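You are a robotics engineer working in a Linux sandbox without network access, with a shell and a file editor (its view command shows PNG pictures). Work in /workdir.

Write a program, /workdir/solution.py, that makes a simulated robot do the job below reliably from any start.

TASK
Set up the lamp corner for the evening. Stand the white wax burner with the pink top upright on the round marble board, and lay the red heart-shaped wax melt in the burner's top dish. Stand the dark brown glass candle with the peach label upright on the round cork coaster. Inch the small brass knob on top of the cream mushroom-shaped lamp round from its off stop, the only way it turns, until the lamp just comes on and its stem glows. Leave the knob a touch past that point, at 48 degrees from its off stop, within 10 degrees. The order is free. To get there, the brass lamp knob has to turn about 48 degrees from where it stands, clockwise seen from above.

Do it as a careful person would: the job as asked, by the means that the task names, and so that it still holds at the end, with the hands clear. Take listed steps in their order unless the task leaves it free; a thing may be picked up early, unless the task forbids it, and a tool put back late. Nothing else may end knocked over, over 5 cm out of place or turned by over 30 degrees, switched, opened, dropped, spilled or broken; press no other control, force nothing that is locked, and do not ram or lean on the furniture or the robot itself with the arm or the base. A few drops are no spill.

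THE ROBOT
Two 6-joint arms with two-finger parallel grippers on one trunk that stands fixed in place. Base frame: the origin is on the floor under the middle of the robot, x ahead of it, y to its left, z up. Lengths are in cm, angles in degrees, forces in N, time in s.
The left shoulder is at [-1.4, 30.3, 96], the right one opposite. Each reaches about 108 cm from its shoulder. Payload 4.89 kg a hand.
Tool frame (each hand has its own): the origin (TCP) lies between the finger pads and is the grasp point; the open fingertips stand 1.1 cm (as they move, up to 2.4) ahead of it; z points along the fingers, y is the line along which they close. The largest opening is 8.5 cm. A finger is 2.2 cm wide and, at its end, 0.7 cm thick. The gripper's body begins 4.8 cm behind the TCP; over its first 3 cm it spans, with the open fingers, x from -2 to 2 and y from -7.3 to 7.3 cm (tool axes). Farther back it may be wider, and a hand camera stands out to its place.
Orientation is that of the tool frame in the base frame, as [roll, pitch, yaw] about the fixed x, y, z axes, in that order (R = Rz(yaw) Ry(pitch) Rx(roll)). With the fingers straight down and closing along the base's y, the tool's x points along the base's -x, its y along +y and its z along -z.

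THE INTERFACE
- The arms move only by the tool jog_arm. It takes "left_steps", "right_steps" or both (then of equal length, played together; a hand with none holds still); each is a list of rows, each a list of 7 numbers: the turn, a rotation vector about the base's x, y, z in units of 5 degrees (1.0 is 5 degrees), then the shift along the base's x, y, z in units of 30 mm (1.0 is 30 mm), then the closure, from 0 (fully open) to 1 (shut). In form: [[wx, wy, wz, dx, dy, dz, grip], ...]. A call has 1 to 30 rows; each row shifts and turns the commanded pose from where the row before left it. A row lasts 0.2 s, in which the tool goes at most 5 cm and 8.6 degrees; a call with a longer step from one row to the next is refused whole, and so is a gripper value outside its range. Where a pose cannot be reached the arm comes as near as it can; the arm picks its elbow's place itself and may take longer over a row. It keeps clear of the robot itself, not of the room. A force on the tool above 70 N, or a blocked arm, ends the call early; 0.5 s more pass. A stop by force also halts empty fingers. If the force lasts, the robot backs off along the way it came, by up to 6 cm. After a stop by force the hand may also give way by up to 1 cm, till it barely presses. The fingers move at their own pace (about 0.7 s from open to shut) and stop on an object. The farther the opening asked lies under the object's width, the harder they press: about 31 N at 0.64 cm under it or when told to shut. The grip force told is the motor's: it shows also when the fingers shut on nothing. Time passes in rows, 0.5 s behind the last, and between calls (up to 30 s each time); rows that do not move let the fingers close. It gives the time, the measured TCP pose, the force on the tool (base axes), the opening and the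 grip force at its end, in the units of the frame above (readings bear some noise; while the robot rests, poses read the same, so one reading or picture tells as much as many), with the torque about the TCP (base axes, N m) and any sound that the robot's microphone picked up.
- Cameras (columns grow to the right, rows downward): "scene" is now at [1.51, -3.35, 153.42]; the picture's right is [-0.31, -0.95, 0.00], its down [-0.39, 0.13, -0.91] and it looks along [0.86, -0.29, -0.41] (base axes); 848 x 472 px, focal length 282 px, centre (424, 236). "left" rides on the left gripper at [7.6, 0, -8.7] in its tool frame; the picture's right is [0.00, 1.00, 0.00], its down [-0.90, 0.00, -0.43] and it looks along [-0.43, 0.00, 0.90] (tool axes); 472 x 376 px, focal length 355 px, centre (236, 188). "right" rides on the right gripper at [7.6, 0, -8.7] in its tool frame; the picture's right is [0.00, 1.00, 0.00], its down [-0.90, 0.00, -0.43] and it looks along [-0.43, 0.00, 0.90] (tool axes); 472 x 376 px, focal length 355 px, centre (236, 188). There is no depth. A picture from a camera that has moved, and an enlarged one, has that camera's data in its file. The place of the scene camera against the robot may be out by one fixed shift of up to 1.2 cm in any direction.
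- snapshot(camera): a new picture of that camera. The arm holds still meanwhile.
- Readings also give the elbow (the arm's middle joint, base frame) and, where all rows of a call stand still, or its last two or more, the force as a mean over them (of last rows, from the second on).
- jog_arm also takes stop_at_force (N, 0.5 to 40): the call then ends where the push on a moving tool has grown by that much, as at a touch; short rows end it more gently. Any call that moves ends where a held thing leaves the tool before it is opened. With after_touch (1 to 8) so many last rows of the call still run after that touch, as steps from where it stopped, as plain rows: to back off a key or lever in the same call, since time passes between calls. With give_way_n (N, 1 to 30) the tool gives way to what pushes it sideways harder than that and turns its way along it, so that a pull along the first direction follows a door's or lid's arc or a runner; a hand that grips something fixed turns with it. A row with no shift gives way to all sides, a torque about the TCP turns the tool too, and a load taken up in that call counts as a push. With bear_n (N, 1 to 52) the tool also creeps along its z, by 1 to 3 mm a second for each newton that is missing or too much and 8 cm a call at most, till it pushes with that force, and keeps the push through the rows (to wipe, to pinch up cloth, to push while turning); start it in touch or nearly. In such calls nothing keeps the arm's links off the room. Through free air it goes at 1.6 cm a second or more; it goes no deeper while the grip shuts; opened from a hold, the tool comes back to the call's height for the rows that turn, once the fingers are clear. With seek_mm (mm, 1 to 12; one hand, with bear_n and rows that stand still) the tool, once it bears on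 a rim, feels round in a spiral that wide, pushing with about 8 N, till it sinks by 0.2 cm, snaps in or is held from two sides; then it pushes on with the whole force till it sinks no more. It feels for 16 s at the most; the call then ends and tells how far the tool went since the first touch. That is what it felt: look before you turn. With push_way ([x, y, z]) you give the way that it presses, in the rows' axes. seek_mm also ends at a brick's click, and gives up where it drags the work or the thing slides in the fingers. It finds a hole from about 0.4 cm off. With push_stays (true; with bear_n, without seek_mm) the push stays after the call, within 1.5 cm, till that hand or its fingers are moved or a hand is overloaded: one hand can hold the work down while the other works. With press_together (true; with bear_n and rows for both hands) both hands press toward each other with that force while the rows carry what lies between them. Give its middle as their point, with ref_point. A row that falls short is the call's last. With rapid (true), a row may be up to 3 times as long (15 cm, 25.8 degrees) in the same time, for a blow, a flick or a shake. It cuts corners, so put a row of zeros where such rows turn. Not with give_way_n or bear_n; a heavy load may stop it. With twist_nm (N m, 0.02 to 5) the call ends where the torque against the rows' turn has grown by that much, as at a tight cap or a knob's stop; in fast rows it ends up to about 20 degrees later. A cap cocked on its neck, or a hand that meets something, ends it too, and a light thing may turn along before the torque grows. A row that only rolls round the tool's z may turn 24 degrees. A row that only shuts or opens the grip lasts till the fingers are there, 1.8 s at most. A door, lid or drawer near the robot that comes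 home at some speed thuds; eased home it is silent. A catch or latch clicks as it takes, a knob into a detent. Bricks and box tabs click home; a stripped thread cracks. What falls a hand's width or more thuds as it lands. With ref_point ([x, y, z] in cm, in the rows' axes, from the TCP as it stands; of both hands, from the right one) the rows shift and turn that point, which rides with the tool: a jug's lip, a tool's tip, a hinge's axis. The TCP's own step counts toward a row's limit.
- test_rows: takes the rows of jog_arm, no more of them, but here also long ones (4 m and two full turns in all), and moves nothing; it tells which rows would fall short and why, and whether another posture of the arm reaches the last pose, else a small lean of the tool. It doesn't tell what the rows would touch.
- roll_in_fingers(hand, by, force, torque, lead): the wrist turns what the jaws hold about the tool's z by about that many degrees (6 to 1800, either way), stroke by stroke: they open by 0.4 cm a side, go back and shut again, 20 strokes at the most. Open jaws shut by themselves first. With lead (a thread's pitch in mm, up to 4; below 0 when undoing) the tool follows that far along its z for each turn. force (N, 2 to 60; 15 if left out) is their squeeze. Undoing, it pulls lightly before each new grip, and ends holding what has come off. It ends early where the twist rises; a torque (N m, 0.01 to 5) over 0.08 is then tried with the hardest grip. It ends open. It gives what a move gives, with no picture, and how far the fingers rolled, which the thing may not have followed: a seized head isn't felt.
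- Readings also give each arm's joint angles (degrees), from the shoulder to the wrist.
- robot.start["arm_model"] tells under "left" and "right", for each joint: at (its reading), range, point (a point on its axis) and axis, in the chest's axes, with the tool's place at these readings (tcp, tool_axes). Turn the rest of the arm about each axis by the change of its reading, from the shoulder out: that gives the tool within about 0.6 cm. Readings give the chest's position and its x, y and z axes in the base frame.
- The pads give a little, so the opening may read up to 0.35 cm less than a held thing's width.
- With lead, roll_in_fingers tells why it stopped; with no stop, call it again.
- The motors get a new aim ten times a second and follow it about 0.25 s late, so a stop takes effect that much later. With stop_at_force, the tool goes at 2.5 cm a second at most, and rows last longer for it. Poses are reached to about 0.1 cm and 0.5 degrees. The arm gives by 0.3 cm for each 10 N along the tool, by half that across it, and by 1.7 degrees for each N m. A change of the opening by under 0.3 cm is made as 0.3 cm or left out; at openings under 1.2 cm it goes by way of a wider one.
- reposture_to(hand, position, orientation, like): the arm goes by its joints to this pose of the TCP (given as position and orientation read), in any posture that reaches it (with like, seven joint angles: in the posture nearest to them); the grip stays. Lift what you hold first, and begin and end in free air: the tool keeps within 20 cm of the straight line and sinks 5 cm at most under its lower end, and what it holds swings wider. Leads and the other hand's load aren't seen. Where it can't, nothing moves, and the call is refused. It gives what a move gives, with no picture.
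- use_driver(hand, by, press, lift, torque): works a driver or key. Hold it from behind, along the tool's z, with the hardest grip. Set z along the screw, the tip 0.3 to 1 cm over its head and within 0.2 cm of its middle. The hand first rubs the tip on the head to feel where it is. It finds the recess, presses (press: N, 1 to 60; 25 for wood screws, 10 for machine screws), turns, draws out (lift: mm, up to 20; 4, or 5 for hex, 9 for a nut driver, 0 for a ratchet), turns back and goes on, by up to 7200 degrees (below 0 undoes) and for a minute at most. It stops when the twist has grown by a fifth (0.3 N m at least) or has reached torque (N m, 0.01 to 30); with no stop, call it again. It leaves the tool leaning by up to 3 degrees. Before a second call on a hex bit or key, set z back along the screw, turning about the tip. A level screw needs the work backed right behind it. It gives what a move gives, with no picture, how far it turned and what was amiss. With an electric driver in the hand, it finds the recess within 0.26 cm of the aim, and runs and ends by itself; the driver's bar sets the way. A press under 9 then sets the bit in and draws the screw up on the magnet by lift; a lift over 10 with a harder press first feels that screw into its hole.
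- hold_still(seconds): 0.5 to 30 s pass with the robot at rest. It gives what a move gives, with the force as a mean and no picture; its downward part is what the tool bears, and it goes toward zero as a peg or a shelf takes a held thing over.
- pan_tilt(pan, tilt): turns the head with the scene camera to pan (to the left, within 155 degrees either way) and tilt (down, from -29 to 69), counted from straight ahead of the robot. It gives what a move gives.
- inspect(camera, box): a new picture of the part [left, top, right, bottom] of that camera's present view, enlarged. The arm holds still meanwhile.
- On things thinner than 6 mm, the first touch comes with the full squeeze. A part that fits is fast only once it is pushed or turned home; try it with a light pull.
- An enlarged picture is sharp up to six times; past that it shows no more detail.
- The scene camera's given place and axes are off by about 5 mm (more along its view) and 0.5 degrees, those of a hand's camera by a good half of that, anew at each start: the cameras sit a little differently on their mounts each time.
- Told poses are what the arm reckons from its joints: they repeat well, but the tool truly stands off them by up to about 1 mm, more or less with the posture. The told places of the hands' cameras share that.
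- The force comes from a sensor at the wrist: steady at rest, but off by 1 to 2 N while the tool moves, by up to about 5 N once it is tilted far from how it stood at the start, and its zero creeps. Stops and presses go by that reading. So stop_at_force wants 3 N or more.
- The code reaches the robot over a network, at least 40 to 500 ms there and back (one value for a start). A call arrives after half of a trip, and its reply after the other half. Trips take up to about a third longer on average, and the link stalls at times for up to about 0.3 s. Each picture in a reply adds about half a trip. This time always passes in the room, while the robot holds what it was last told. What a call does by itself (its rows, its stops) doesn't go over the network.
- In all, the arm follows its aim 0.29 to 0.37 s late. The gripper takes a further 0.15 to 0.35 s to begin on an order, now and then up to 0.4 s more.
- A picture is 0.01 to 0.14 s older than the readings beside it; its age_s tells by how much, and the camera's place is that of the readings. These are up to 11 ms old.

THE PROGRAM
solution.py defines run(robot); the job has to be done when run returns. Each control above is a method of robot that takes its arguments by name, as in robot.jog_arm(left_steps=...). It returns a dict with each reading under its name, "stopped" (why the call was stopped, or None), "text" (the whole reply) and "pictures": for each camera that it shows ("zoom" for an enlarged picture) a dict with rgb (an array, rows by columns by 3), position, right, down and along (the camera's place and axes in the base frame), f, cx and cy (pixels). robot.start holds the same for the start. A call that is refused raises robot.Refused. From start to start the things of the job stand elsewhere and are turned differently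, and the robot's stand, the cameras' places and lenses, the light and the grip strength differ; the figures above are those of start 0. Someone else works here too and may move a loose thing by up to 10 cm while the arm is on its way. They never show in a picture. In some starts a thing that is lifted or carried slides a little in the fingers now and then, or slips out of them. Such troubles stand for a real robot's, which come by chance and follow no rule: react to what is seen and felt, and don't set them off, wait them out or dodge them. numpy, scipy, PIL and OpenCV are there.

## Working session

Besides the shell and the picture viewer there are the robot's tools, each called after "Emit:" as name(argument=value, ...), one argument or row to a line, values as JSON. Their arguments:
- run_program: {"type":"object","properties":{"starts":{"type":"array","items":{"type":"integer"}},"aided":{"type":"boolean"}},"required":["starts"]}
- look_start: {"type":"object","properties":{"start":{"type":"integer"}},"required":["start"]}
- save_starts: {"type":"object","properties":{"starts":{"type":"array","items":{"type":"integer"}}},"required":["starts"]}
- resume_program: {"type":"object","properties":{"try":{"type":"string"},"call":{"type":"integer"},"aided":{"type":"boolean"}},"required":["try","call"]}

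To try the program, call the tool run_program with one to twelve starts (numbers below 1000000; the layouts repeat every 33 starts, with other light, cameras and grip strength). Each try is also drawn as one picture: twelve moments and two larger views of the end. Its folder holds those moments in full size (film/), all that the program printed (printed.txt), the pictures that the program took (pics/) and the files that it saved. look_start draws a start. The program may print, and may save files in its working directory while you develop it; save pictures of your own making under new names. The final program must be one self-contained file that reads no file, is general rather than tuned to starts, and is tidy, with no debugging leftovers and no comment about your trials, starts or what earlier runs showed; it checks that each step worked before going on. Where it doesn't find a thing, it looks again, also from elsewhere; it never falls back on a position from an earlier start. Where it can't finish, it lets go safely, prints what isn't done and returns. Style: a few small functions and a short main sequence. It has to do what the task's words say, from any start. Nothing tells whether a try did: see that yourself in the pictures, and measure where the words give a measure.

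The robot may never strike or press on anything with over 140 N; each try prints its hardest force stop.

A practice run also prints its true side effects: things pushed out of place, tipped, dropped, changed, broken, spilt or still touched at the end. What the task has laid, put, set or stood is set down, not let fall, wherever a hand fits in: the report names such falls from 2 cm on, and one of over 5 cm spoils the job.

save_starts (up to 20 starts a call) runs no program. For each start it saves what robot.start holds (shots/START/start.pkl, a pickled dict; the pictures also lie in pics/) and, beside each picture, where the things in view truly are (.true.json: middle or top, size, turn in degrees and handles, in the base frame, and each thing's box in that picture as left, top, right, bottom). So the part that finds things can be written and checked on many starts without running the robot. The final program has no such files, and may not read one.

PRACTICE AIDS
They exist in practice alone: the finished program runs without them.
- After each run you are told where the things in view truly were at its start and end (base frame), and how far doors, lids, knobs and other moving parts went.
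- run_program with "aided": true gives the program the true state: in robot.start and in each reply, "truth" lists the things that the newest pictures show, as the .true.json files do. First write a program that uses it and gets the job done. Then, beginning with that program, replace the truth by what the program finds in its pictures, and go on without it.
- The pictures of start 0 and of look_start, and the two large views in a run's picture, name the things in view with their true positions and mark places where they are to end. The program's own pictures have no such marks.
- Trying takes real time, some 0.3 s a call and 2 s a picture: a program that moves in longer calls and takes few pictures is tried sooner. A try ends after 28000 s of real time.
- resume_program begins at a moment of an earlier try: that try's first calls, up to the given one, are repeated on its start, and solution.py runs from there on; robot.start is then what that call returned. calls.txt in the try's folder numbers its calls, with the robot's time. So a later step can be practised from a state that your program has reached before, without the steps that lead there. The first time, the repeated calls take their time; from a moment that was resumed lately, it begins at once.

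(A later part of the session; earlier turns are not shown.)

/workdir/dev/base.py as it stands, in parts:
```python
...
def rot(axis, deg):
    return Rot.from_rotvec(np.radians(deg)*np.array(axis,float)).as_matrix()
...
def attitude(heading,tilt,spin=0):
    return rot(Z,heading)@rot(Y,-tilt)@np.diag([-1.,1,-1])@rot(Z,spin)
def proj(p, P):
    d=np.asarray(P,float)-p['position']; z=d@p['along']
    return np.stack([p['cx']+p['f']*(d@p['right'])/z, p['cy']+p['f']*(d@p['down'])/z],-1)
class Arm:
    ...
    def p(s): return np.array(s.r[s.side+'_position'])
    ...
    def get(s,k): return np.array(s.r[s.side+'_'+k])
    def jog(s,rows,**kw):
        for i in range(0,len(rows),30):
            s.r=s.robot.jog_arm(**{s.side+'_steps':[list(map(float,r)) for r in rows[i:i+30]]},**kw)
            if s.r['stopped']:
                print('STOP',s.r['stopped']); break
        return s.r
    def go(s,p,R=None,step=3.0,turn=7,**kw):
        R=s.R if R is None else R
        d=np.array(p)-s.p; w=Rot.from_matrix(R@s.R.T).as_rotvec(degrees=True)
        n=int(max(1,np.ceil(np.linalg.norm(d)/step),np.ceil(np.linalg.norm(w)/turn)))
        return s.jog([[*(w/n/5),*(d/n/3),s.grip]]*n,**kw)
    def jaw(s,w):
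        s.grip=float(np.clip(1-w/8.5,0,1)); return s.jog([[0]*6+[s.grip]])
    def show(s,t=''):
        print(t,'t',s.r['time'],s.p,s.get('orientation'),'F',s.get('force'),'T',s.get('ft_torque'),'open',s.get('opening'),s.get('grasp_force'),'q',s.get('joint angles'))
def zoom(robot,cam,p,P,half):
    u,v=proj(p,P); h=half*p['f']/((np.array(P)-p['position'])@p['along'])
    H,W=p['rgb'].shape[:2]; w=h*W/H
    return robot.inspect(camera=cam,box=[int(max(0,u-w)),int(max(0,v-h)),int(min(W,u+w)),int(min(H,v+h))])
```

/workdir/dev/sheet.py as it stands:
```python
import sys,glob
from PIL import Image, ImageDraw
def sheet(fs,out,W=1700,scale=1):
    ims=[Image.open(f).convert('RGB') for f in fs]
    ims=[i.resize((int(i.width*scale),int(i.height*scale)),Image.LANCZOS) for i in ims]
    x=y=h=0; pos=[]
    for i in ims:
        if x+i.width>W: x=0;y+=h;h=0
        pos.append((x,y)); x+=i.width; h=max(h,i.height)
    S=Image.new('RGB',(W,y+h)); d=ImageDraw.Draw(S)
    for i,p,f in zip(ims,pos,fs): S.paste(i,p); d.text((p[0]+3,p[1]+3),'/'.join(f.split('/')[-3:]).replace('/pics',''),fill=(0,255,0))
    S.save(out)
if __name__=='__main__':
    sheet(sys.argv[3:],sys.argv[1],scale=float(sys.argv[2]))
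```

View /workdir/my/z.png

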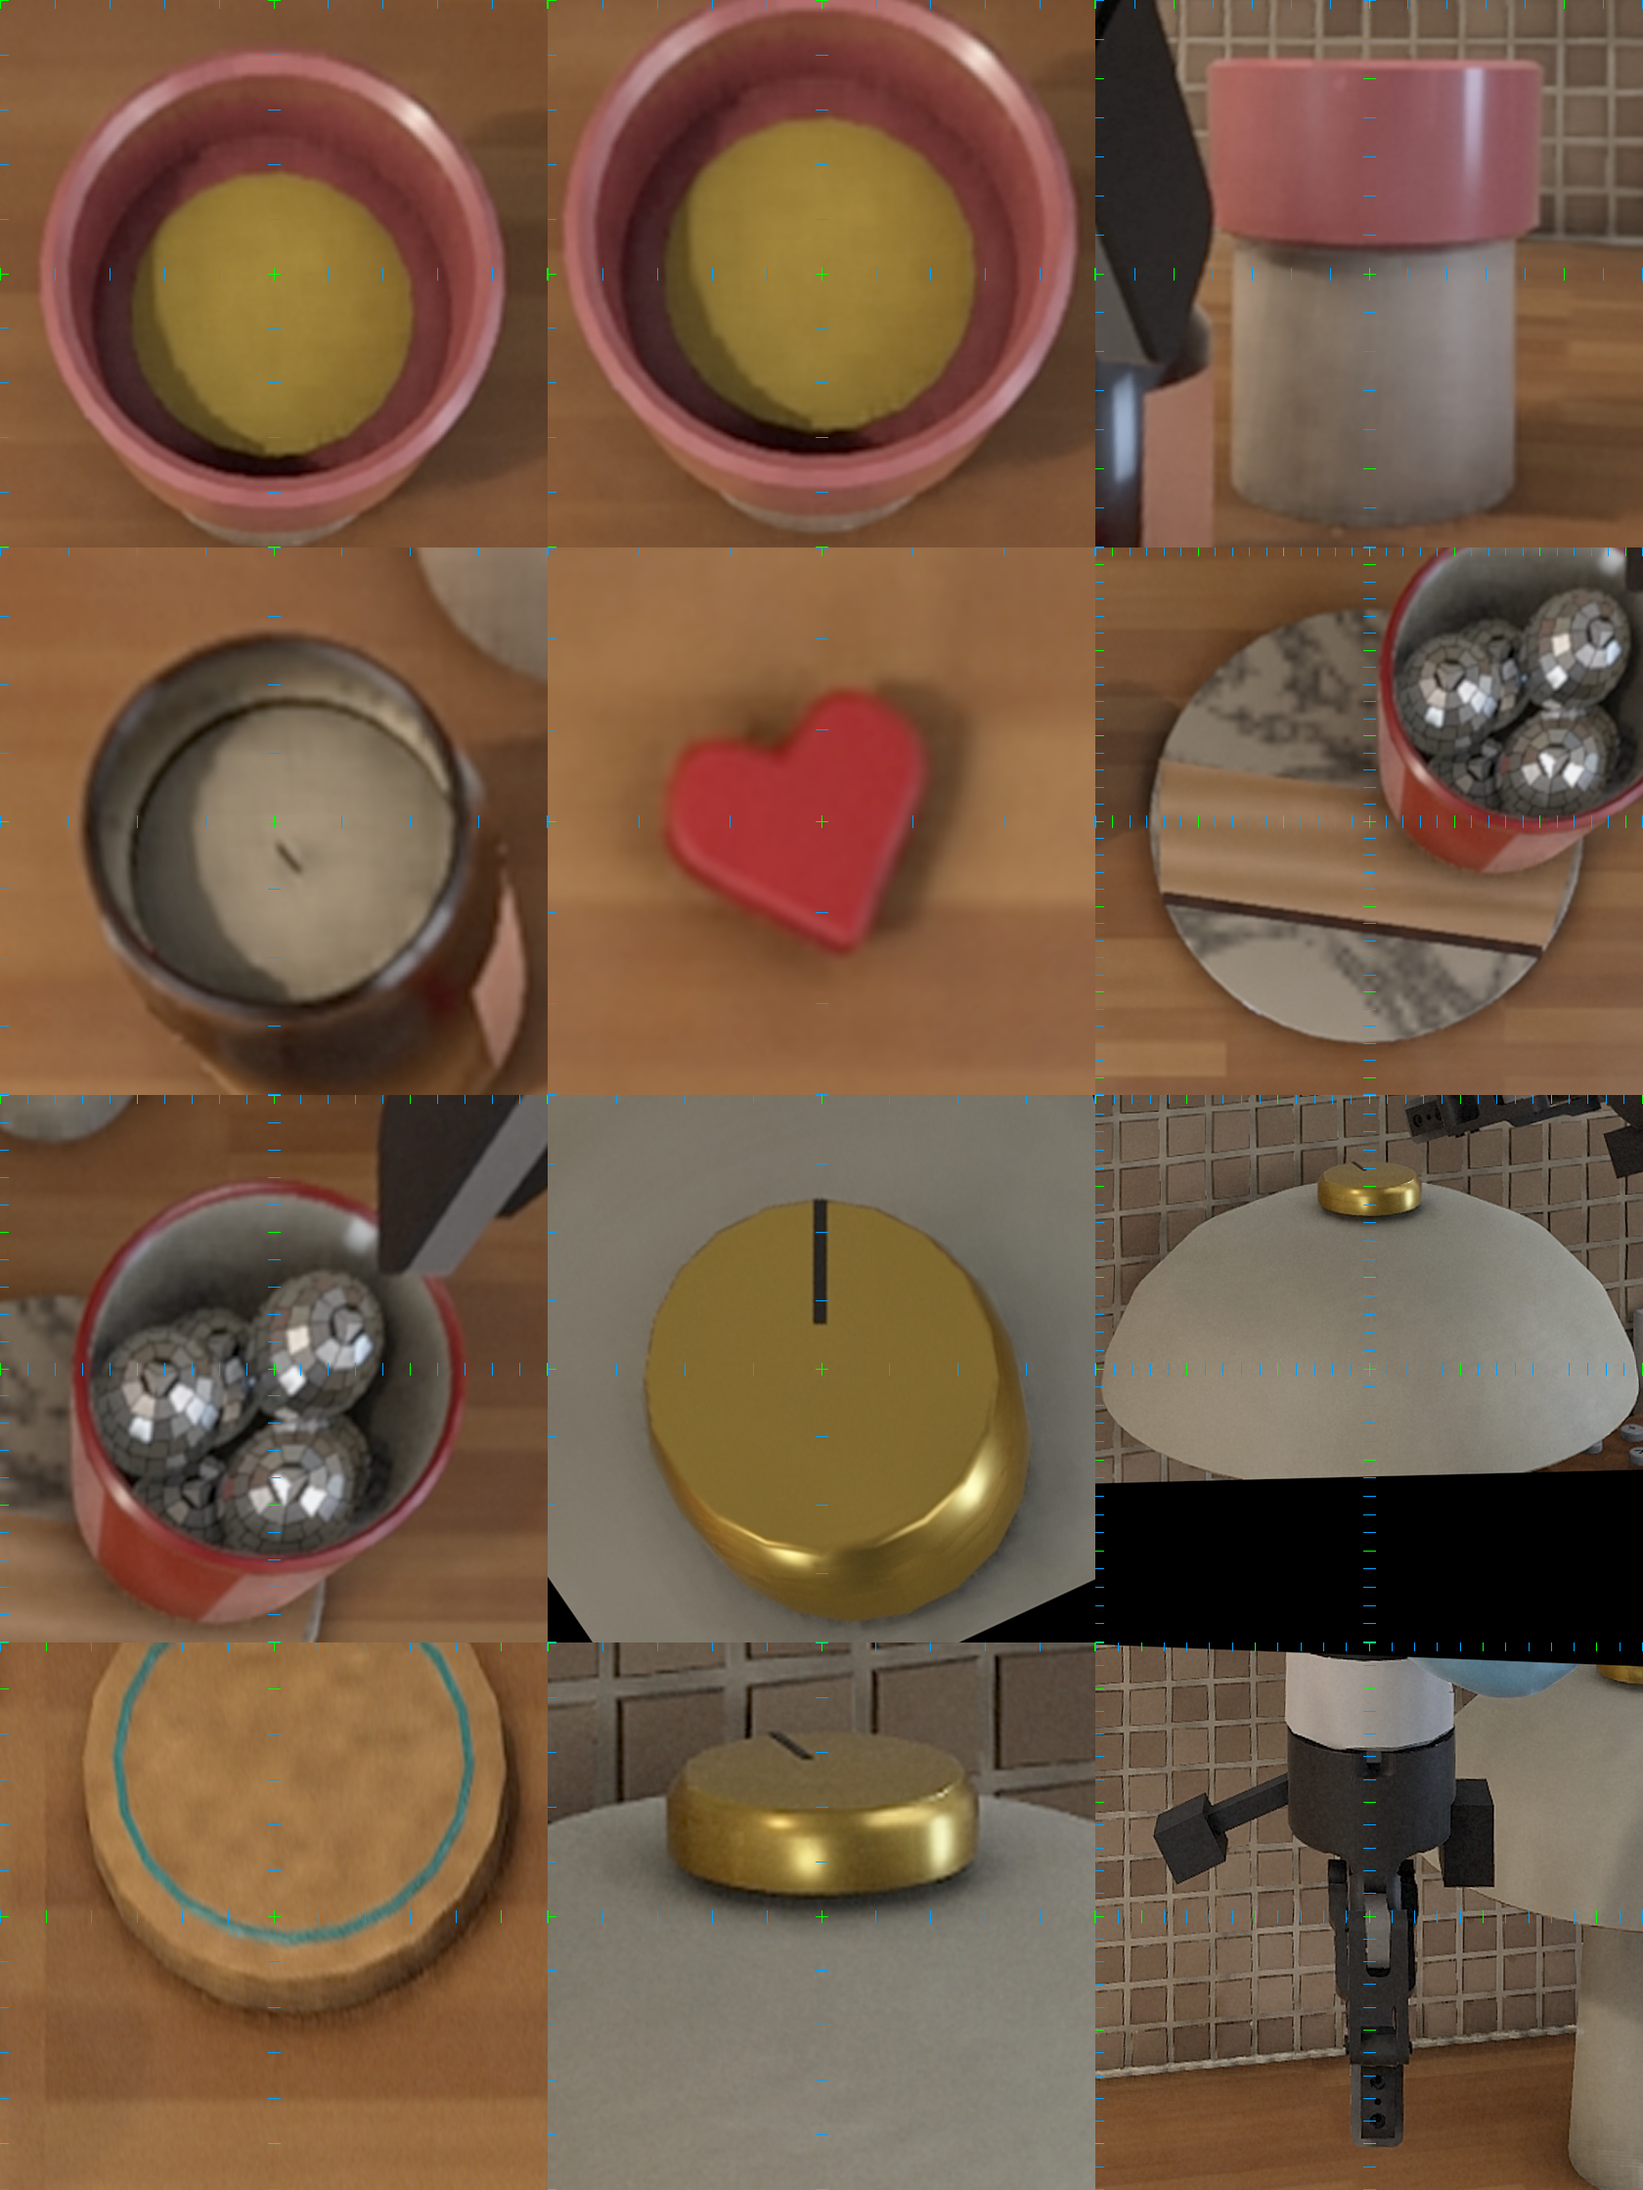

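```bash
cd /workdir; cat > dev/e2.py <<'E'
def truth(robot,cam='scene',name=None):
    r=robot.snapshot(camera=cam)
    for t in r['truth']:
        if t['name'] in name: print('   TRUE',t['name'],t.get('centre'),t.get('yaw'),t.get('tilt'),t.get('now'))
    return r
def run(robot):
    T={t['name']:t for t in robot.start['truth']}
    a=Arm(robot,'right'); l=Arm(robot,'left')
    l.go([35,40,125])
    b=np.array(T['wax burner']['centre']); B=np.array(T['marble board']['top'])
    R=attitude(10,0); off=rot(Z,10)@Y*4.0
    g=np.array([b[0],b[1],99.4+0.3+2.4])+off
    a.grip=1-2.6/8.5
    a.go(g+[0,0,8],R); a.show('hover')
    robot.snapshot(camera='right')
    a.go(g,R,stop_at_force=6); a.show('down')
    a.jaw(0); a.show('shut'); truth(robot,'right',['wax burner'])
    a.go(g+[0,0,3],R,step=1); a.show('lift'); truth(robot,'right',['wax burner'])
    sp=truth(robot,'scene',['wax burner'])['pictures']['scene']; zoom(robot,'scene',sp,a.p,10)
    g2=np.array([B[0]-3,B[1]+5.5,g[2]+1.6])+off
    a.go(g2+[0,0,1.4],R,step=2); a.show('over'); truth(robot,'right',['wax burner'])
    a.go(g2-[0,0,0.8],R,step=0.3,stop_at_force=4); a.show('set'); truth(robot,'right',['wax burner'])
    a.jaw(2.6); a.show('open')
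    a.go(a.p+[0,0,8]); truth(robot,'right',['wax burner'])
    m=np.array(T['wax melt']['centre'])
    a.grip=1-5/8.5
    R=attitude(T['wax melt']['yaw']+90,0)
    a.go([m[0],m[1],110],R)
    a.go([m[0],m[1],98],R); robot.snapshot(camera='right')
    a.go([m[0],m[1],92.0],R,stop_at_force=4); a.show('touch')
    a.go(a.p+[0,0,0.6]); 
    a.jaw(0); a.show('melt'); truth(robot,'right',['wax melt'])
    w=a.get('opening'); zz=a.p[2]-91
    a.go(a.p+[0,0,15]); a.show('lift'); truth(robot,'right',['wax melt'])
    d=g2-off
    a.go([d[0],d[1],108],R); truth(robot,'right',['wax melt'])
    a.go([d[0],d[1],101+zz-0.5],R,stop_at_force=4); a.show('set'); truth(robot,'right',['wax melt'])
    a.jaw(w+0.8); a.show('open')
    a.go(a.p+[0,0,8]); truth(robot,'right',['wax melt','wax burner'])
    a.grip=0
    a.go([55,-40,125],attitude(0,0))
    c=np.array(T['jar candle']['centre']); k=np.array(T['cork coaster']['centre'])
    R=attitude(-25,38)
    l.go([50,10,120],R); l.go([c[0],c[1],110],R); l.show(); robot.snapshot(camera='left')
    l.go([c[0],c[1],95.5]-R[:,2]*8,R);robot.snapshot(camera='left')
    l.go([c[0],c[1],95.5],R,stop_at_force=6); l.show('down')
    l.jaw(0); l.show('shut'); truth(robot,'left',['jar candle'])
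    l.go(l.p+[0,0,2.5],step=1); l.show('lift'); truth(robot,'left',['jar candle'])
    l.go([k[0],k[1],98],step=2); l.show('over'); truth(robot,'left',['jar candle'])
    l.go([k[0],k[1],95.5],step=0.3,stop_at_force=4); l.show('set'); truth(robot,'left',['jar candle'])
    l.jaw(8.5); l.go(l.p-R[:,2]*8); truth(robot,'left',['jar candle'])
    l.go([45,35,125],attitude(0,0))
    a.go([60,-35,130],attitude(0,0,80)); a.go([60,-35,130],attitude(0,0,160))
    a.go([75,-45,135],attitude(20,55,180))
    k=np.array([99.3,-42.2,123.]); R=attitude(32,70,180)
    a.go(k-R[:,2]*9+[0,0,2],R); a.show()
    a.go(k+[0,0,2],R); a.show()
    a.go(k,R,stop_at_force=5); a.show('down'); robot.snapshot(camera='right')
    a.jaw(0); a.show('shut'); truth(robot,'right',['brass lamp knob'])
    for i in range(4):
        a.jog([[0,0,-0.6,0,0,0,a.grip]]*2); a.show('turn'); truth(robot,'right',['brass lamp knob'])
    a.jaw(7.5); a.show('open')
    a.go(k,R); a.jaw(0); a.show('shut')
    for i in range(4):
        a.jog([[0,0,-0.6,0,0,0,a.grip]]*2); a.show('turn'); truth(robot,'scene',['brass lamp knob'])
    a.jaw(8.5); a.go(a.p-a.R[:,2]*9+[0,0,2]); truth(robot,'right',['brass lamp knob'])
    a.go([60,-55,135]); robot.snapshot(camera='scene')
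E
cat dev/base.py dev/e2.py > solution.py
```

```text
(no output)
```

Emit:
run_program(
  starts=[0],
  aided=true,
)

```text
start 0: the program ran to its end; ended at 108 s after 85 calls; force stops 0; side effects: none; picture: runs/004_start0/film.png
truly, at the start (base frame, cm): wax burner middle [73.8, -19.4, 96.3], turned 86.0 degrees; marble board top [73.2, -42.5, 92.6], turned -180.0 degrees; wax melt middle [59.0, -22.4, 91.6], turned -69.0 degrees; wax burner dish top [73.8, -19.4, 99.4], turned 86.0 degrees; jar candle middle [64.3, -14.8, 94.6], turned 93.0 degrees; cork coaster middle [96.3, 8.8, 91.3], turned -1.0 degrees; brass lamp knob middle [99.3, -42.2, 122.2], turned to 0.0 degrees (shut 0.0, open 90.0)
truly, at the end (base frame, cm): wax burner middle [70.1, -36.7, 97.9], turned 84.0 degrees; marble board top [73.2, -42.5, 92.6], turned -180.0 degrees; wax melt middle [70.2, -37.0, 101.6], turned -69.0 degrees; wax burner dish top [70.1, -36.7, 101.0], turned 84.0 degrees; jar candle middle [96.3, 8.8, 95.2], turned 93.0 degrees; cork coaster middle [96.3, 8.8, 91.3], turned -1.0 degrees; brass lamp knob middle [99.4, -42.2, 122.2], turned to 46.8 degrees (shut 0.0, open 90.0); mirror ball middle [73.4, -51.2, 99.5], turned 177.0 degrees; mirror ball middle [77.2, -46.2, 99.0], turned 171.0 degrees; mirror ball middle [79.5, -52.4, 99.0], turned 167.0 degrees; mirror ball middle [73.8, -47.9, 95.9], turned -166.0 degrees; mirror ball middle [75.9, -53.2, 95.8], turned -176.0 degrees; striped pot middle [76.8, -49.8, 97.2], turned -118.0 degrees; mirror ball middle [80.0, -48.7, 95.9], turned -169.0 degrees
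truly, parts that move: brass lamp knob turns from 0 (shut) to 90 (open) degrees: 0 at the start, 0 to 47.1 on the way, 46.8 at the end; pod lid turns from 0 (shut) to 95 (open) degrees: -0 at the start, -0 to -0 on the way, -0 at the end
7 152.8  42.3 157. ]
down t 85.5 [ 99.28 -42.23 123.05] [179.3 -70.   32.7] F [ 0.5 -2.   1.2] T [0.   0.15 0.39] open 8.51 0.1 q [-19.7  44.3   0.   51.2 155.2  42.5 156.4]
shut t 87.7 [ 99.31 -42.22 123.07] [-179.9  -69.8   32. ] F [-1.5 -1.   1.4] T [0.03 0.22 0.3 ] open 5.76 30.8 q [-19.7  44.3   0.   50.9 154.5  42.5 156.4]
   TRUE brass lamp knob [99.4, -42.2, 122.2] None None 0.3
turn t 88.9 [ 99.32 -42.25 123.07] [-179.7  -69.8   25.5] F [-0.1 -1.4  1.6] T [0.01 0.29 0.46] open 5.76 30.0 q [-18.4  42.8   0.   54.1 159.7  49.1 161.5]
   TRUE brass lamp knob [99.4, -42.2, 122.2] None None 6.6
turn t 90.0 [ 99.27 -42.22 123.06] [-179.9  -70.    19.8] F [ 1.4 -0.7  1.8] T [0.08 0.31 0.48] open 5.76 30.5 q [-17.   41.4   0.   56.8 163.7  55.6 165.6]
   TRUE brass lamp knob [99.3, -42.2, 122.2] None None 12.3
turn t 91.2 [ 99.26 -42.21 123.06] [-179.9  -70.    13.7] F [ 2.  -1.3  1.7] T [0.08 0.29 0.53] open 5.76 30.3 q [-15.4  40.4   0.   58.7 166.6  62.7 169.2]
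   TRUE brass lamp knob [99.3, -42.2, 122.2] None None 18.4
turn t 92.4 [ 99.27 -42.2  123.07] [-179.9  -70.     8. ] F [ 1.9 -1.5  2. ] T [0.03 0.39 0.49] open 5.76 30.6 q [-13.7  39.9   0.   59.8 168.3  69.6 172.3]
   TRUE brass lamp knob [99.3, -42.2, 122.2] None None 24.1
open t 93.8 [ 99.26 -42.2  123.06] [-180.  -70.    8.] F [ 2.3 -2.6  2. ] T [0.11 0.36 0.47] open 7.49 0.2 q [-13.7  39.9   0.   59.8 168.3  69.6 172.3]
shut t 97.1 [ 99.3  -42.25 123.03] [-179.9  -70.1   31.8] F [-1.5 -1.4  4.2] T [0.02 0.28 0.41] open 5.56 30.7 q [-19.7  44.4   0.   51.  155.2  42.5 156.8]
turn t 98.2 [ 99.32 -42.2  123.03] [179.9 -70.2  26.3] F [ 0.4 -0.4  4.3] T [0.01 0.25 0.47] open 5.56 31.1 q [-18.5  43.    0.   54.  160.1  48.5 161.4]
   TRUE brass lamp knob [99.4, -42.2, 122.2] None None 28.8
turn t 99.4 [ 99.33 -42.24 123.04] [-179.7  -70.3   19.7] F [ 1.6 -0.2  5.3] T [0.   0.12 0.45] open 5.56 30.9 q [-17.   41.6   0.   56.7 164.1  55.5 165.8]
   TRUE brass lamp knob [99.4, -42.2, 122.2] None None 35.1
turn t 100.6 [ 99.3  -42.23 123.04] [-179.8  -70.2   13.9] F [ 2.5 -0.1  4.7] T [-0.02  0.14  0.46] open 5.53 30.6 q [-15.5  40.6   0.   58.6 166.8  62.3 169.2]
   TRUE brass lamp knob [99.4, -42.2, 122.2] None None 40.9
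turn t 101.8 [ 99.34 -42.23 123.04] [-179.8  -70.2    7.6] F [ 2.5 -1.2  4.9] T [-0.03  0.23  0.5 ] open 5.53 31.0 q [-13.6  40.1   0.   59.7 168.5  69.8 172.5]
   TRUE brass lamp knob [99.4, -42.2, 122.2] None None 47.1
   TRUE brass lamp knob [99.4, -42.2, 122.2] None None 46.8
```

```bash
cd /workdir; cut -c1-170 runs/004_start0/printed.txt | head -48; python3 dev/sheet.py my/z.png 0.7 $(ls runs/004_start0/pics/*.png | tail -n +4)
```

```text
hover t 7.2 [ 73.17 -15.46 110.21] [ 180.    0. -170.] F [-0.2 -1.3  0.6] T [ 0.18 -0.05  0.  ] open 2.59 0.0 q [10.9 30.9  0.  56.3 87.2 90.   0.9]
down t 11.2 [ 73.09 -15.46 102.08] [ 1.800e+02  1.000e-01 -1.701e+02] F [-0.2 -0.8 -0.1] T [ 0.14 -0.04  0.04] open 2.56 0.1 q [10.9 31.4  0.  67.5 98.9 90.   1. ]
shut t 12.6 [ 73.11 -15.46 102.1 ] [-179.7    0.2 -170. ] F [ 0.7 -1.7  0.7] T [ 0.02 -0.12  0.1 ] open 0.59 30.8 q [11.  31.4  0.  67.5 99.  90.3  0.9]
   TRUE wax burner [73.7, -19.3, 96.3] 85.0 0 None
lift t 14.2 [ 73.09 -15.49 105.06] [ 1.798e+02  1.000e-01 -1.701e+02] F [ 0.4 -0.8 -3.5] T [0.22 0.05 0.01] open 0.59 30.5 q [10.8 30.8  0.  64.  94.9 89.8  0.9]
   TRUE wax burner [73.7, -19.2, 99.1] 85.0 2 None
   TRUE wax burner [73.7, -19.2, 99.1] 85.0 2 None
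over t 16.9 [ 69.47 -33.07 105.08] [ 179.7   -0.4 -170. ] F [-0.2 -0.6 -2.9] T [ 0.19 -0.03  0.03] open 0.59 30.8 q [ -4.1  19.6   0.   80.3  99.3  89.8 -14.1]
   TRUE wax burner [70.0, -36.7, 99.1] 85.0 2 None
STOP stopped in row 7 (right hand): the force on the tool changed by as much as was asked; the commanded pose now lies on the row's line, as far along as the tool got
set t 18.9 [ 69.52 -33.06 103.84] [-179.8   -0.2 -170. ] F [-0.1 -0.8 -1.8] T [ 0.2  -0.02  0.03] open 0.59 30.2 q [ -3.9  19.8   0.   81.8 101.5  90.3 -13.9]
   TRUE wax burner [70.1, -36.8, 97.9] 85.0 1 None
open t 20.5 [ 69.52 -33.06 103.84] [-179.8   -0.2 -170. ] F [ 0.  -0.8  0.7] T [ 0.13 -0.02  0.02] open 2.59 0.1 q [ -3.9  19.9   0.   81.8 101.5  90.3 -13.9]
   TRUE wax burner [70.1, -36.7, 97.9] 84.0 0 None
STOP stopped in row 3 (right hand): the force on the tool changed by as much as was asked; the commanded pose now lies on the row's line, as far along as the tool got
touch t 28.4 [ 59.02 -22.46  93.11] [-180.    -0.2 -158.9] F [-0.2 -0.5  1.1] T [ 0.11 -0.05  0.  ] open 5.0 0.1 q [  6.5  15.1   0.  105.  120.   90.  -14.5]
melt t 30.8 [ 59.04 -22.46  93.68] [ 179.9   -0.2 -158.9] F [ 0.1 -0.1 -0.5] T [0.03 0.   0.02] open 2.95 31.4 q [  6.5  14.7   0.  104.6 119.1  90.  -14.5]
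   TRUE wax melt [59.0, -22.5, 91.6] -69.0 0 None
lift t 32.5 [ 58.97 -22.48 108.72] [ 179.9   -0.2 -158.9] F [-0.2 -0.3 -0.1] T [ 0.02 -0.05 -0.01] open 2.95 30.0 q [  6.5   8.2   0.   89.3  97.2  90.  -14.6]
   TRUE wax melt [58.9, -22.5, 106.6] -69.0 0 None
   TRUE wax melt [70.2, -37.0, 105.9] -69.0 1 None
STOP stopped in row 2 (right hand): the force on the tool changed by as much as was asked; the commanded pose now lies on the row's line, as far along as the tool got
set t 37.5 [ 70.2  -36.93 103.72] [-1.799e+02  1.000e-01 -1.589e+02] F [ 0.6 -0.5  1.2] T [0.1  0.07 0.02] open 2.95 30.6 q [ -7.5  20.1   0.   81.8 102.   90.  -28.5]
   TRUE wax melt [70.2, -37.0, 101.6] -69.0 0 None
open t 38.9 [ 70.2  -36.93 103.71] [-1.799e+02  1.000e-01 -1.589e+02] F [ 0.5 -0.5  0.2] T [0.09 0.03 0.  ] open 3.76 0.0 q [ -7.5  20.1   0.   81.8 102.   90.  -28.5]
   TRUE wax burner [70.1, -36.7, 97.9] 84.0 0 None
   TRUE wax melt [70.2, -37.0, 101.6] -69.0 0 None
 t 48.3 [ 64.36 -14.71 110.02] [-179.8   38.3  155.1] F [-0.2  1.9  1.1] T [-0.13  0.08 -0.19] open 8.51 0.0 q [ 36.9  28.6   0.   76.9 143.1  97.2   9.5]
down t 53.9 [ 64.31 -14.81  95.46] [179.7  37.8 154.8] F [0.4 2.  0.9] T [-0.12  0.12 -0.22] open 8.51 0.0 q [ 37.   36.9   0.   86.3 160.3  97.5   9.4]
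shut t 55.7 [ 64.31 -14.8   95.47] [179.7  37.8 154.8] F [0.2 2.2 1.1] T [-0.13  0.1  -0.21] open 6.28 30.5 q [ 37.   36.8   0.   86.3 160.4  97.5   9.4]
   TRUE jar candle [64.3, -14.8, 94.6] 93.0 0 None
lift t 57.1 [ 64.28 -14.77  97.97] [179.7  37.8 154.8] F [ 0.6  2.1 -2.1] T [-0.18  0.1  -0.23] open 6.28 30.9 q [ 37.   35.    0.   85.2 157.5  97.5   9.4]
   TRUE jar candle [64.3, -14.8, 97.1] 93.0 0 None
over t 61.9 [96.28  8.77 97.98] [179.8  37.8 154.8] F [ 0.1  1.6 -1.6] T [-0.09  0.08 -0.16] open 6.28 30.9 q [  9.9  54.    0.   50.7 141.5  80.9 -12.1]
   TRUE jar candle [96.3, 8.8, 97.1] 93.0 0 None
STOP stopped in row 9 (left hand): the force on the tool changed by as much as was asked; the commanded pose now lies on the row's line, as far along as the tool got
set t 64.5 [96.32  8.75 96.08] [179.7  37.8 154.9] F [ 0.1  2.2 -1.3] T [-0.17  0.06 -0.21] open 6.28 30.2 q [  9.9  54.9   0.   51.8 143.5  81.  -12.1]
   TRUE jar candle [96.3, 8.8, 95.2] 93.0 0 None
   TRUE jar candle [96.3, 8.8, 95.2] 93.0 0 None
 t 82.6 [ 92.14 -46.7  128.01] [-179.7  -70.    32. ] F [ 0.5 -1.9  1.4] T [-0.03  0.17  0.33] open 8.51 0.0 q [-25.4  32.8   0.   62.6 151.2  37.4 151.7]
 t 84.0 [ 99.3  -42.14 125.03] [-179.6  -70.3   31.7] F [ 0.8 -2.3  0.7] T [0.06 0.11 0.43] open 8.51 0.0 q [-19.7  44.2   0.   48.7 152.8  42.3 157. ]
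down t 85.5 [ 99.28 -42.23 123.05] [179.3 -70.   32.7] F [ 0.5 -2.   1.2] T [0.   0.15 0.39] open 8.51 0.1 q [-19.7  44.3   0.   51.2 155.2  42.5 156.4]
shut t 87.7 [ 99.31 -42.22 123.07] [-179.9  -69.8   32. ] F [-1.5 -1.   1.4] T [0.03 0.22 0.3 ] open 5.76 30.8 q [-19.7  44.3   0.   50.9 154.5  42.5 156.4]
   TRUE brass lamp knob [99.4, -42.2, 122.2] None None 0.3
turn t 88.9 [ 99.32 -42.25 123.07] [-179.7  -69.8   25.5] F [-0.1 -1.4  1.6] T [0.01 0.29 0.46] open 5.76 30.0 q [-18.4  42.8   0.   54.1 159.7  49.1 161.5]
   TRUE brass lamp knob [99.4, -42.2, 122.2] None None 6.6
turn t 90.0 [ 99.27 -42.22 123.06] [-179.9  -70.    19.8] F [ 1.4 -0.7  1.8] T [0.08 0.31 0.48] open 5.76 30.5 q [-17.   41.4   0.   56.8 163.7  55.6 165.6]
   TRUE brass lamp knob [99.3, -42.2, 122.2] None None 12.3
```

View /workdir/my/z.png

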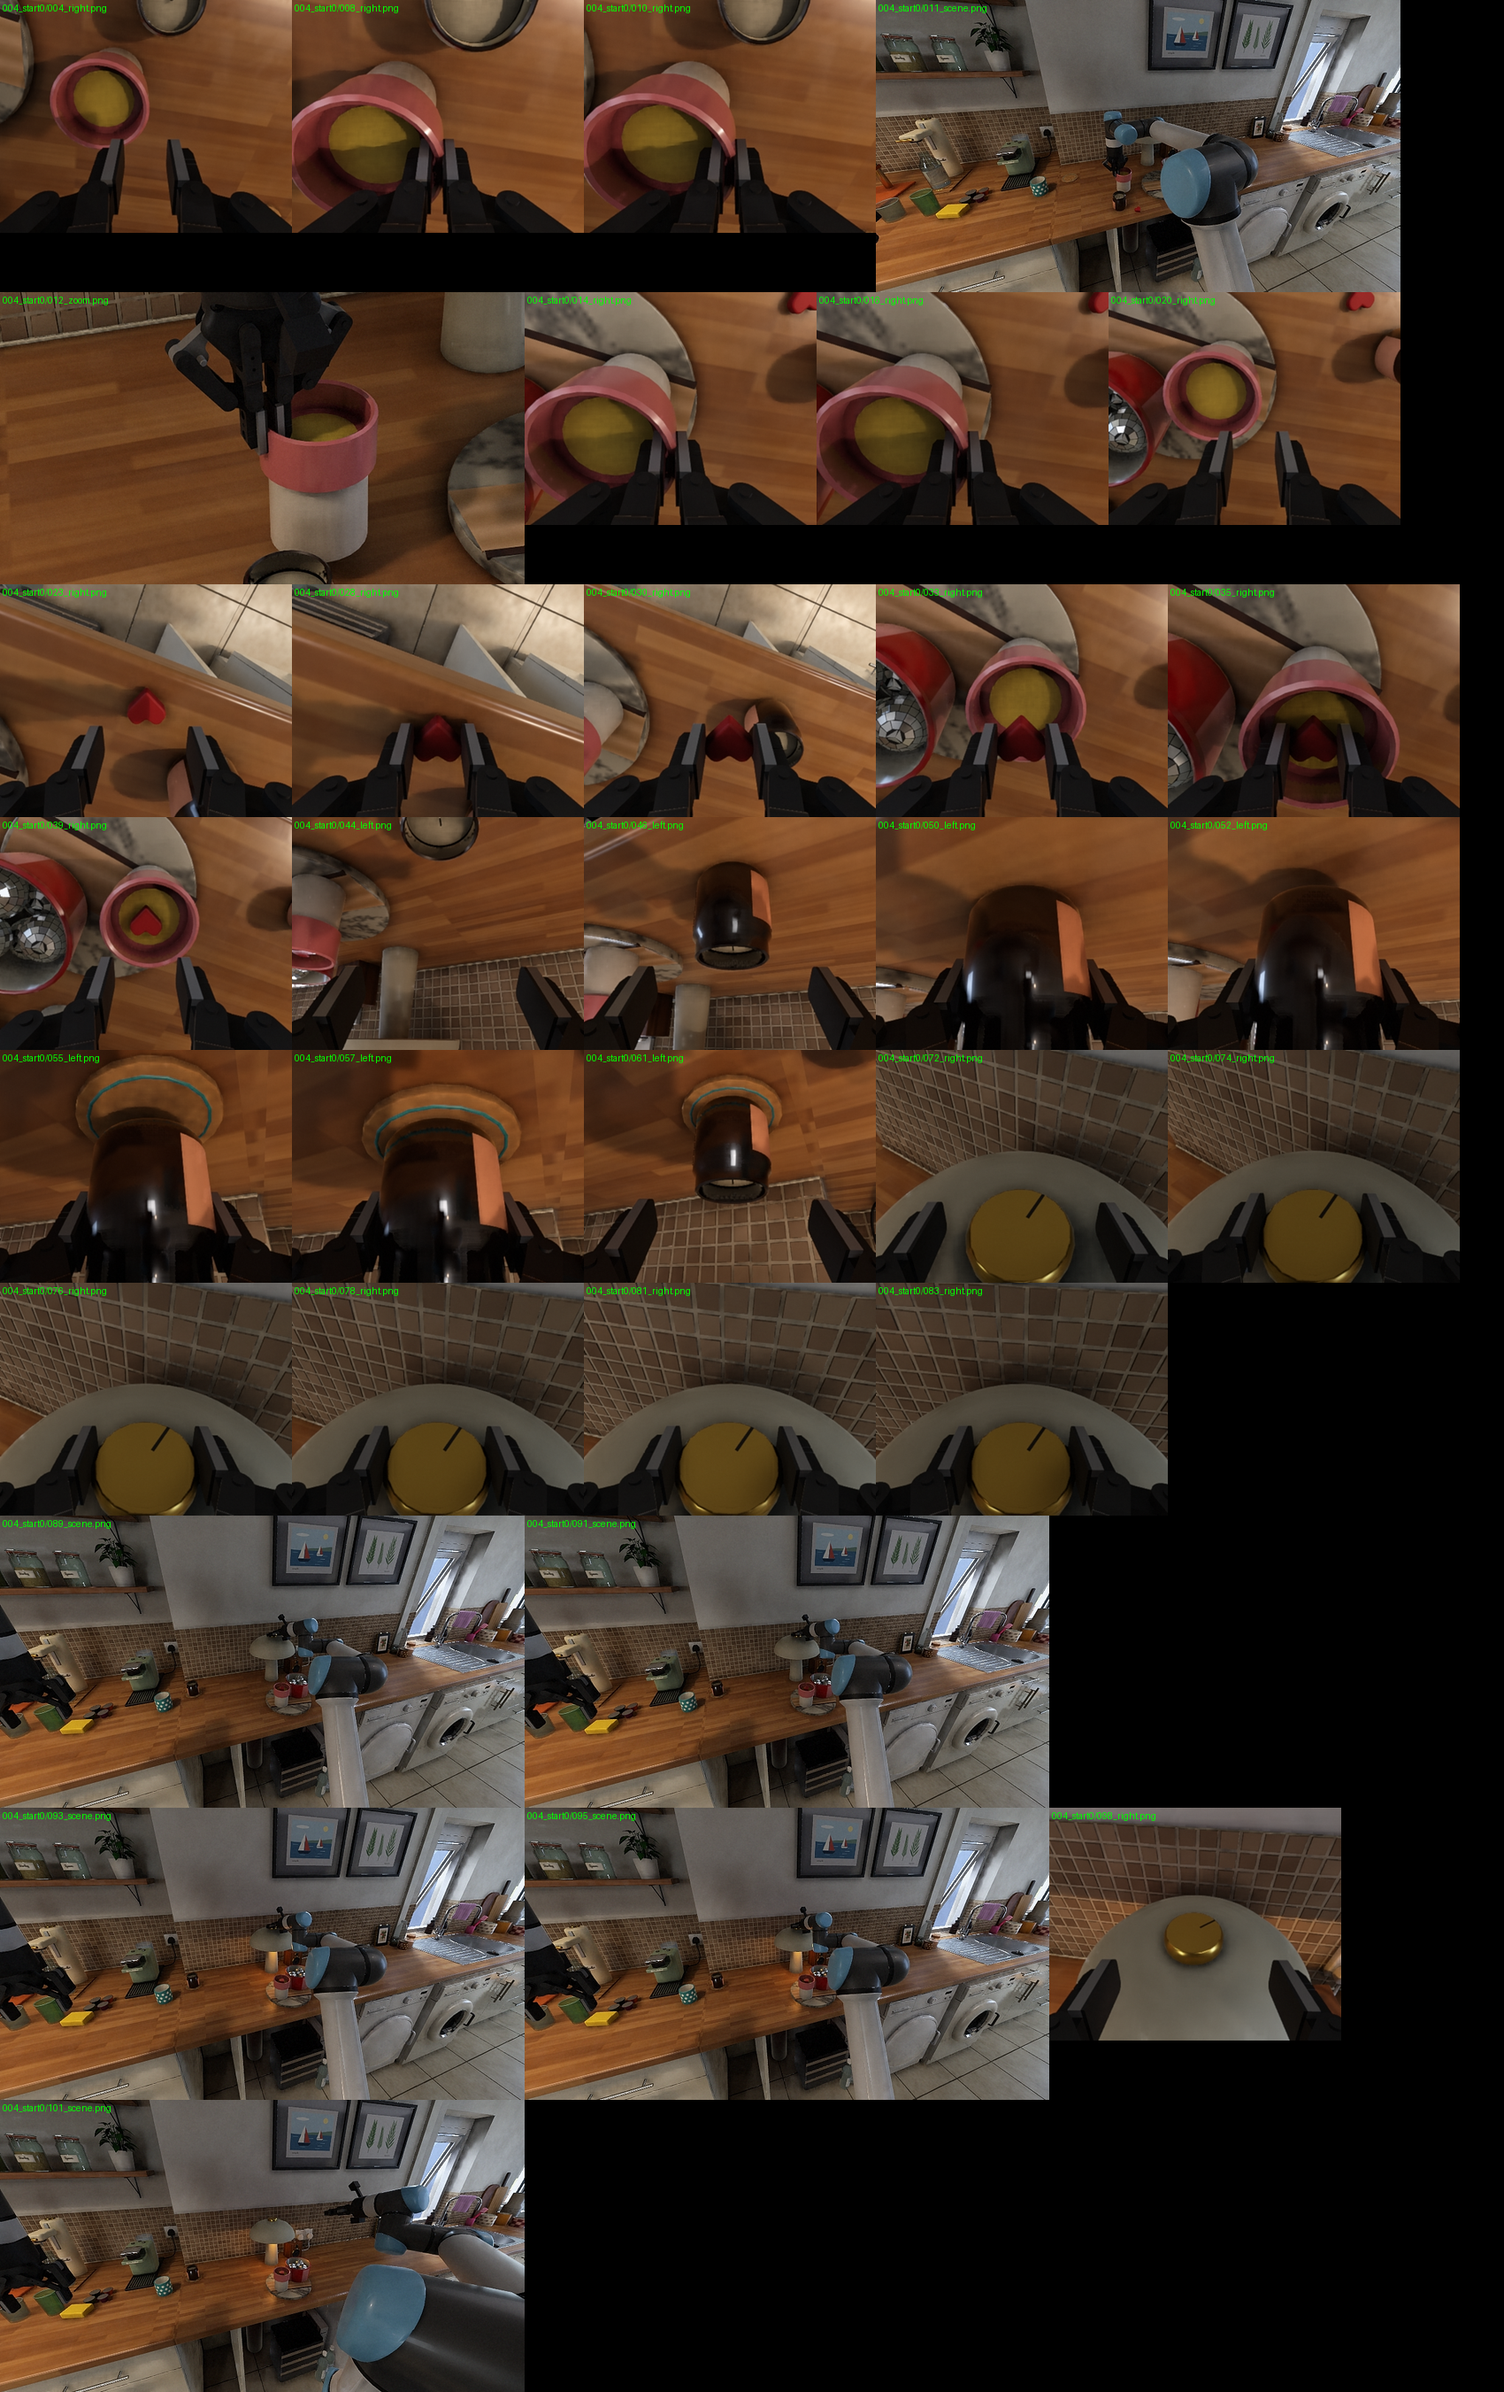

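```bash
cd /workdir; cat > dev/e3.py <<'E'
def box(p,P):
    uv=proj(p,P); H,W=p['rgb'].shape[:2]
    return [int(v) for v in np.r_[np.clip(uv.min(0),0,[W,H]),np.clip(uv.max(0),0,[W,H])]]
def run(robot):
    a=Arm(robot,'right'); l=Arm(robot,'left'); D=[]
    l.go([32,48,128],step=4.5); a.go([32,-55,128],step=4.5)
    robot.pan_tilt(pan=-10,tilt=32)
    r=robot.snapshot(camera='scene'); sp=r['pictures']['scene']; T={t['name']:t for t in r['truth']}
    D.append(('scene',sp,r['truth']))
    for P in ([[54,26,91],[54,-6,91],[104,30,102],[104,-14,102]],[[54,0,91],[54,-32,91],[104,-4,102],[104,-45,102]],[[58,-25,91],[58,-55,91],[100,-22,126],[100,-62,126]]):
        r=robot.inspect(camera='scene',box=box(sp,P)); D.append(('survey',r['pictures']['zoom'],r['truth']))
        T.update({t['name']:t for t in r['truth']})
    def view(arm,n,tilt,back,z):
        if n not in T: return
        P=np.array(T[n].get('centre',T[n].get('top')))[:2]; o=np.array([6,42 if arm is l else -42])
        d=P-o; r=np.linalg.norm(d); u=d/r
        arm.go([*(o+u*min(r-back,79+tilt*0.4)),z],attitude(np.degrees(np.arctan2(u[1],u[0])),tilt),step=4.5)
        r=robot.snapshot(camera=arm.side); D.append((n,r['pictures'][arm.side],r['truth']))
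    a.go([50,-40,125],step=4.5)
    view(a,'marble board',0,10,124)
    a.go([60,-25,120],step=4.5)
    view(a,'wax burner',0,5,115)
    view(a,'wax burner',28,8,116)
    view(a,'wax melt',0,5,112)
    a.go([55,-40,128],attitude(0,0),step=4.5)
    l.go([50,25,120],step=4.5)
    view(l,'jar candle',0,5,112)
    view(l,'jar candle',35,8,114)
    view(l,'cork coaster',0,10,114)
    l.go([32,48,128],attitude(0,0),step=4.5)
    a.go([60,-35,130],attitude(0,0,80),turn=8); a.go([60,-35,130],attitude(0,0,160),turn=8)
    k=np.array(T['brass lamp knob']['centre']); R=attitude(25,60,180)
    a.go(k-R[:,2]*22+[0,0,2],R,step=4.5)
    r=robot.snapshot(camera='right'); D.append(('knob',r['pictures']['right'],r['truth']))
    R=attitude(25,70,180)
    a.go(k-R[:,2]*6+[0,0,3],R,step=4.5)
    r=robot.snapshot(camera='right'); D.append(('knob',r['pictures']['right'],r['truth']))
    pickle.dump(D,open('data.pkl','wb'))
E
cat dev/base.py dev/e3.py > solution.py
```

```text
(no output)
```

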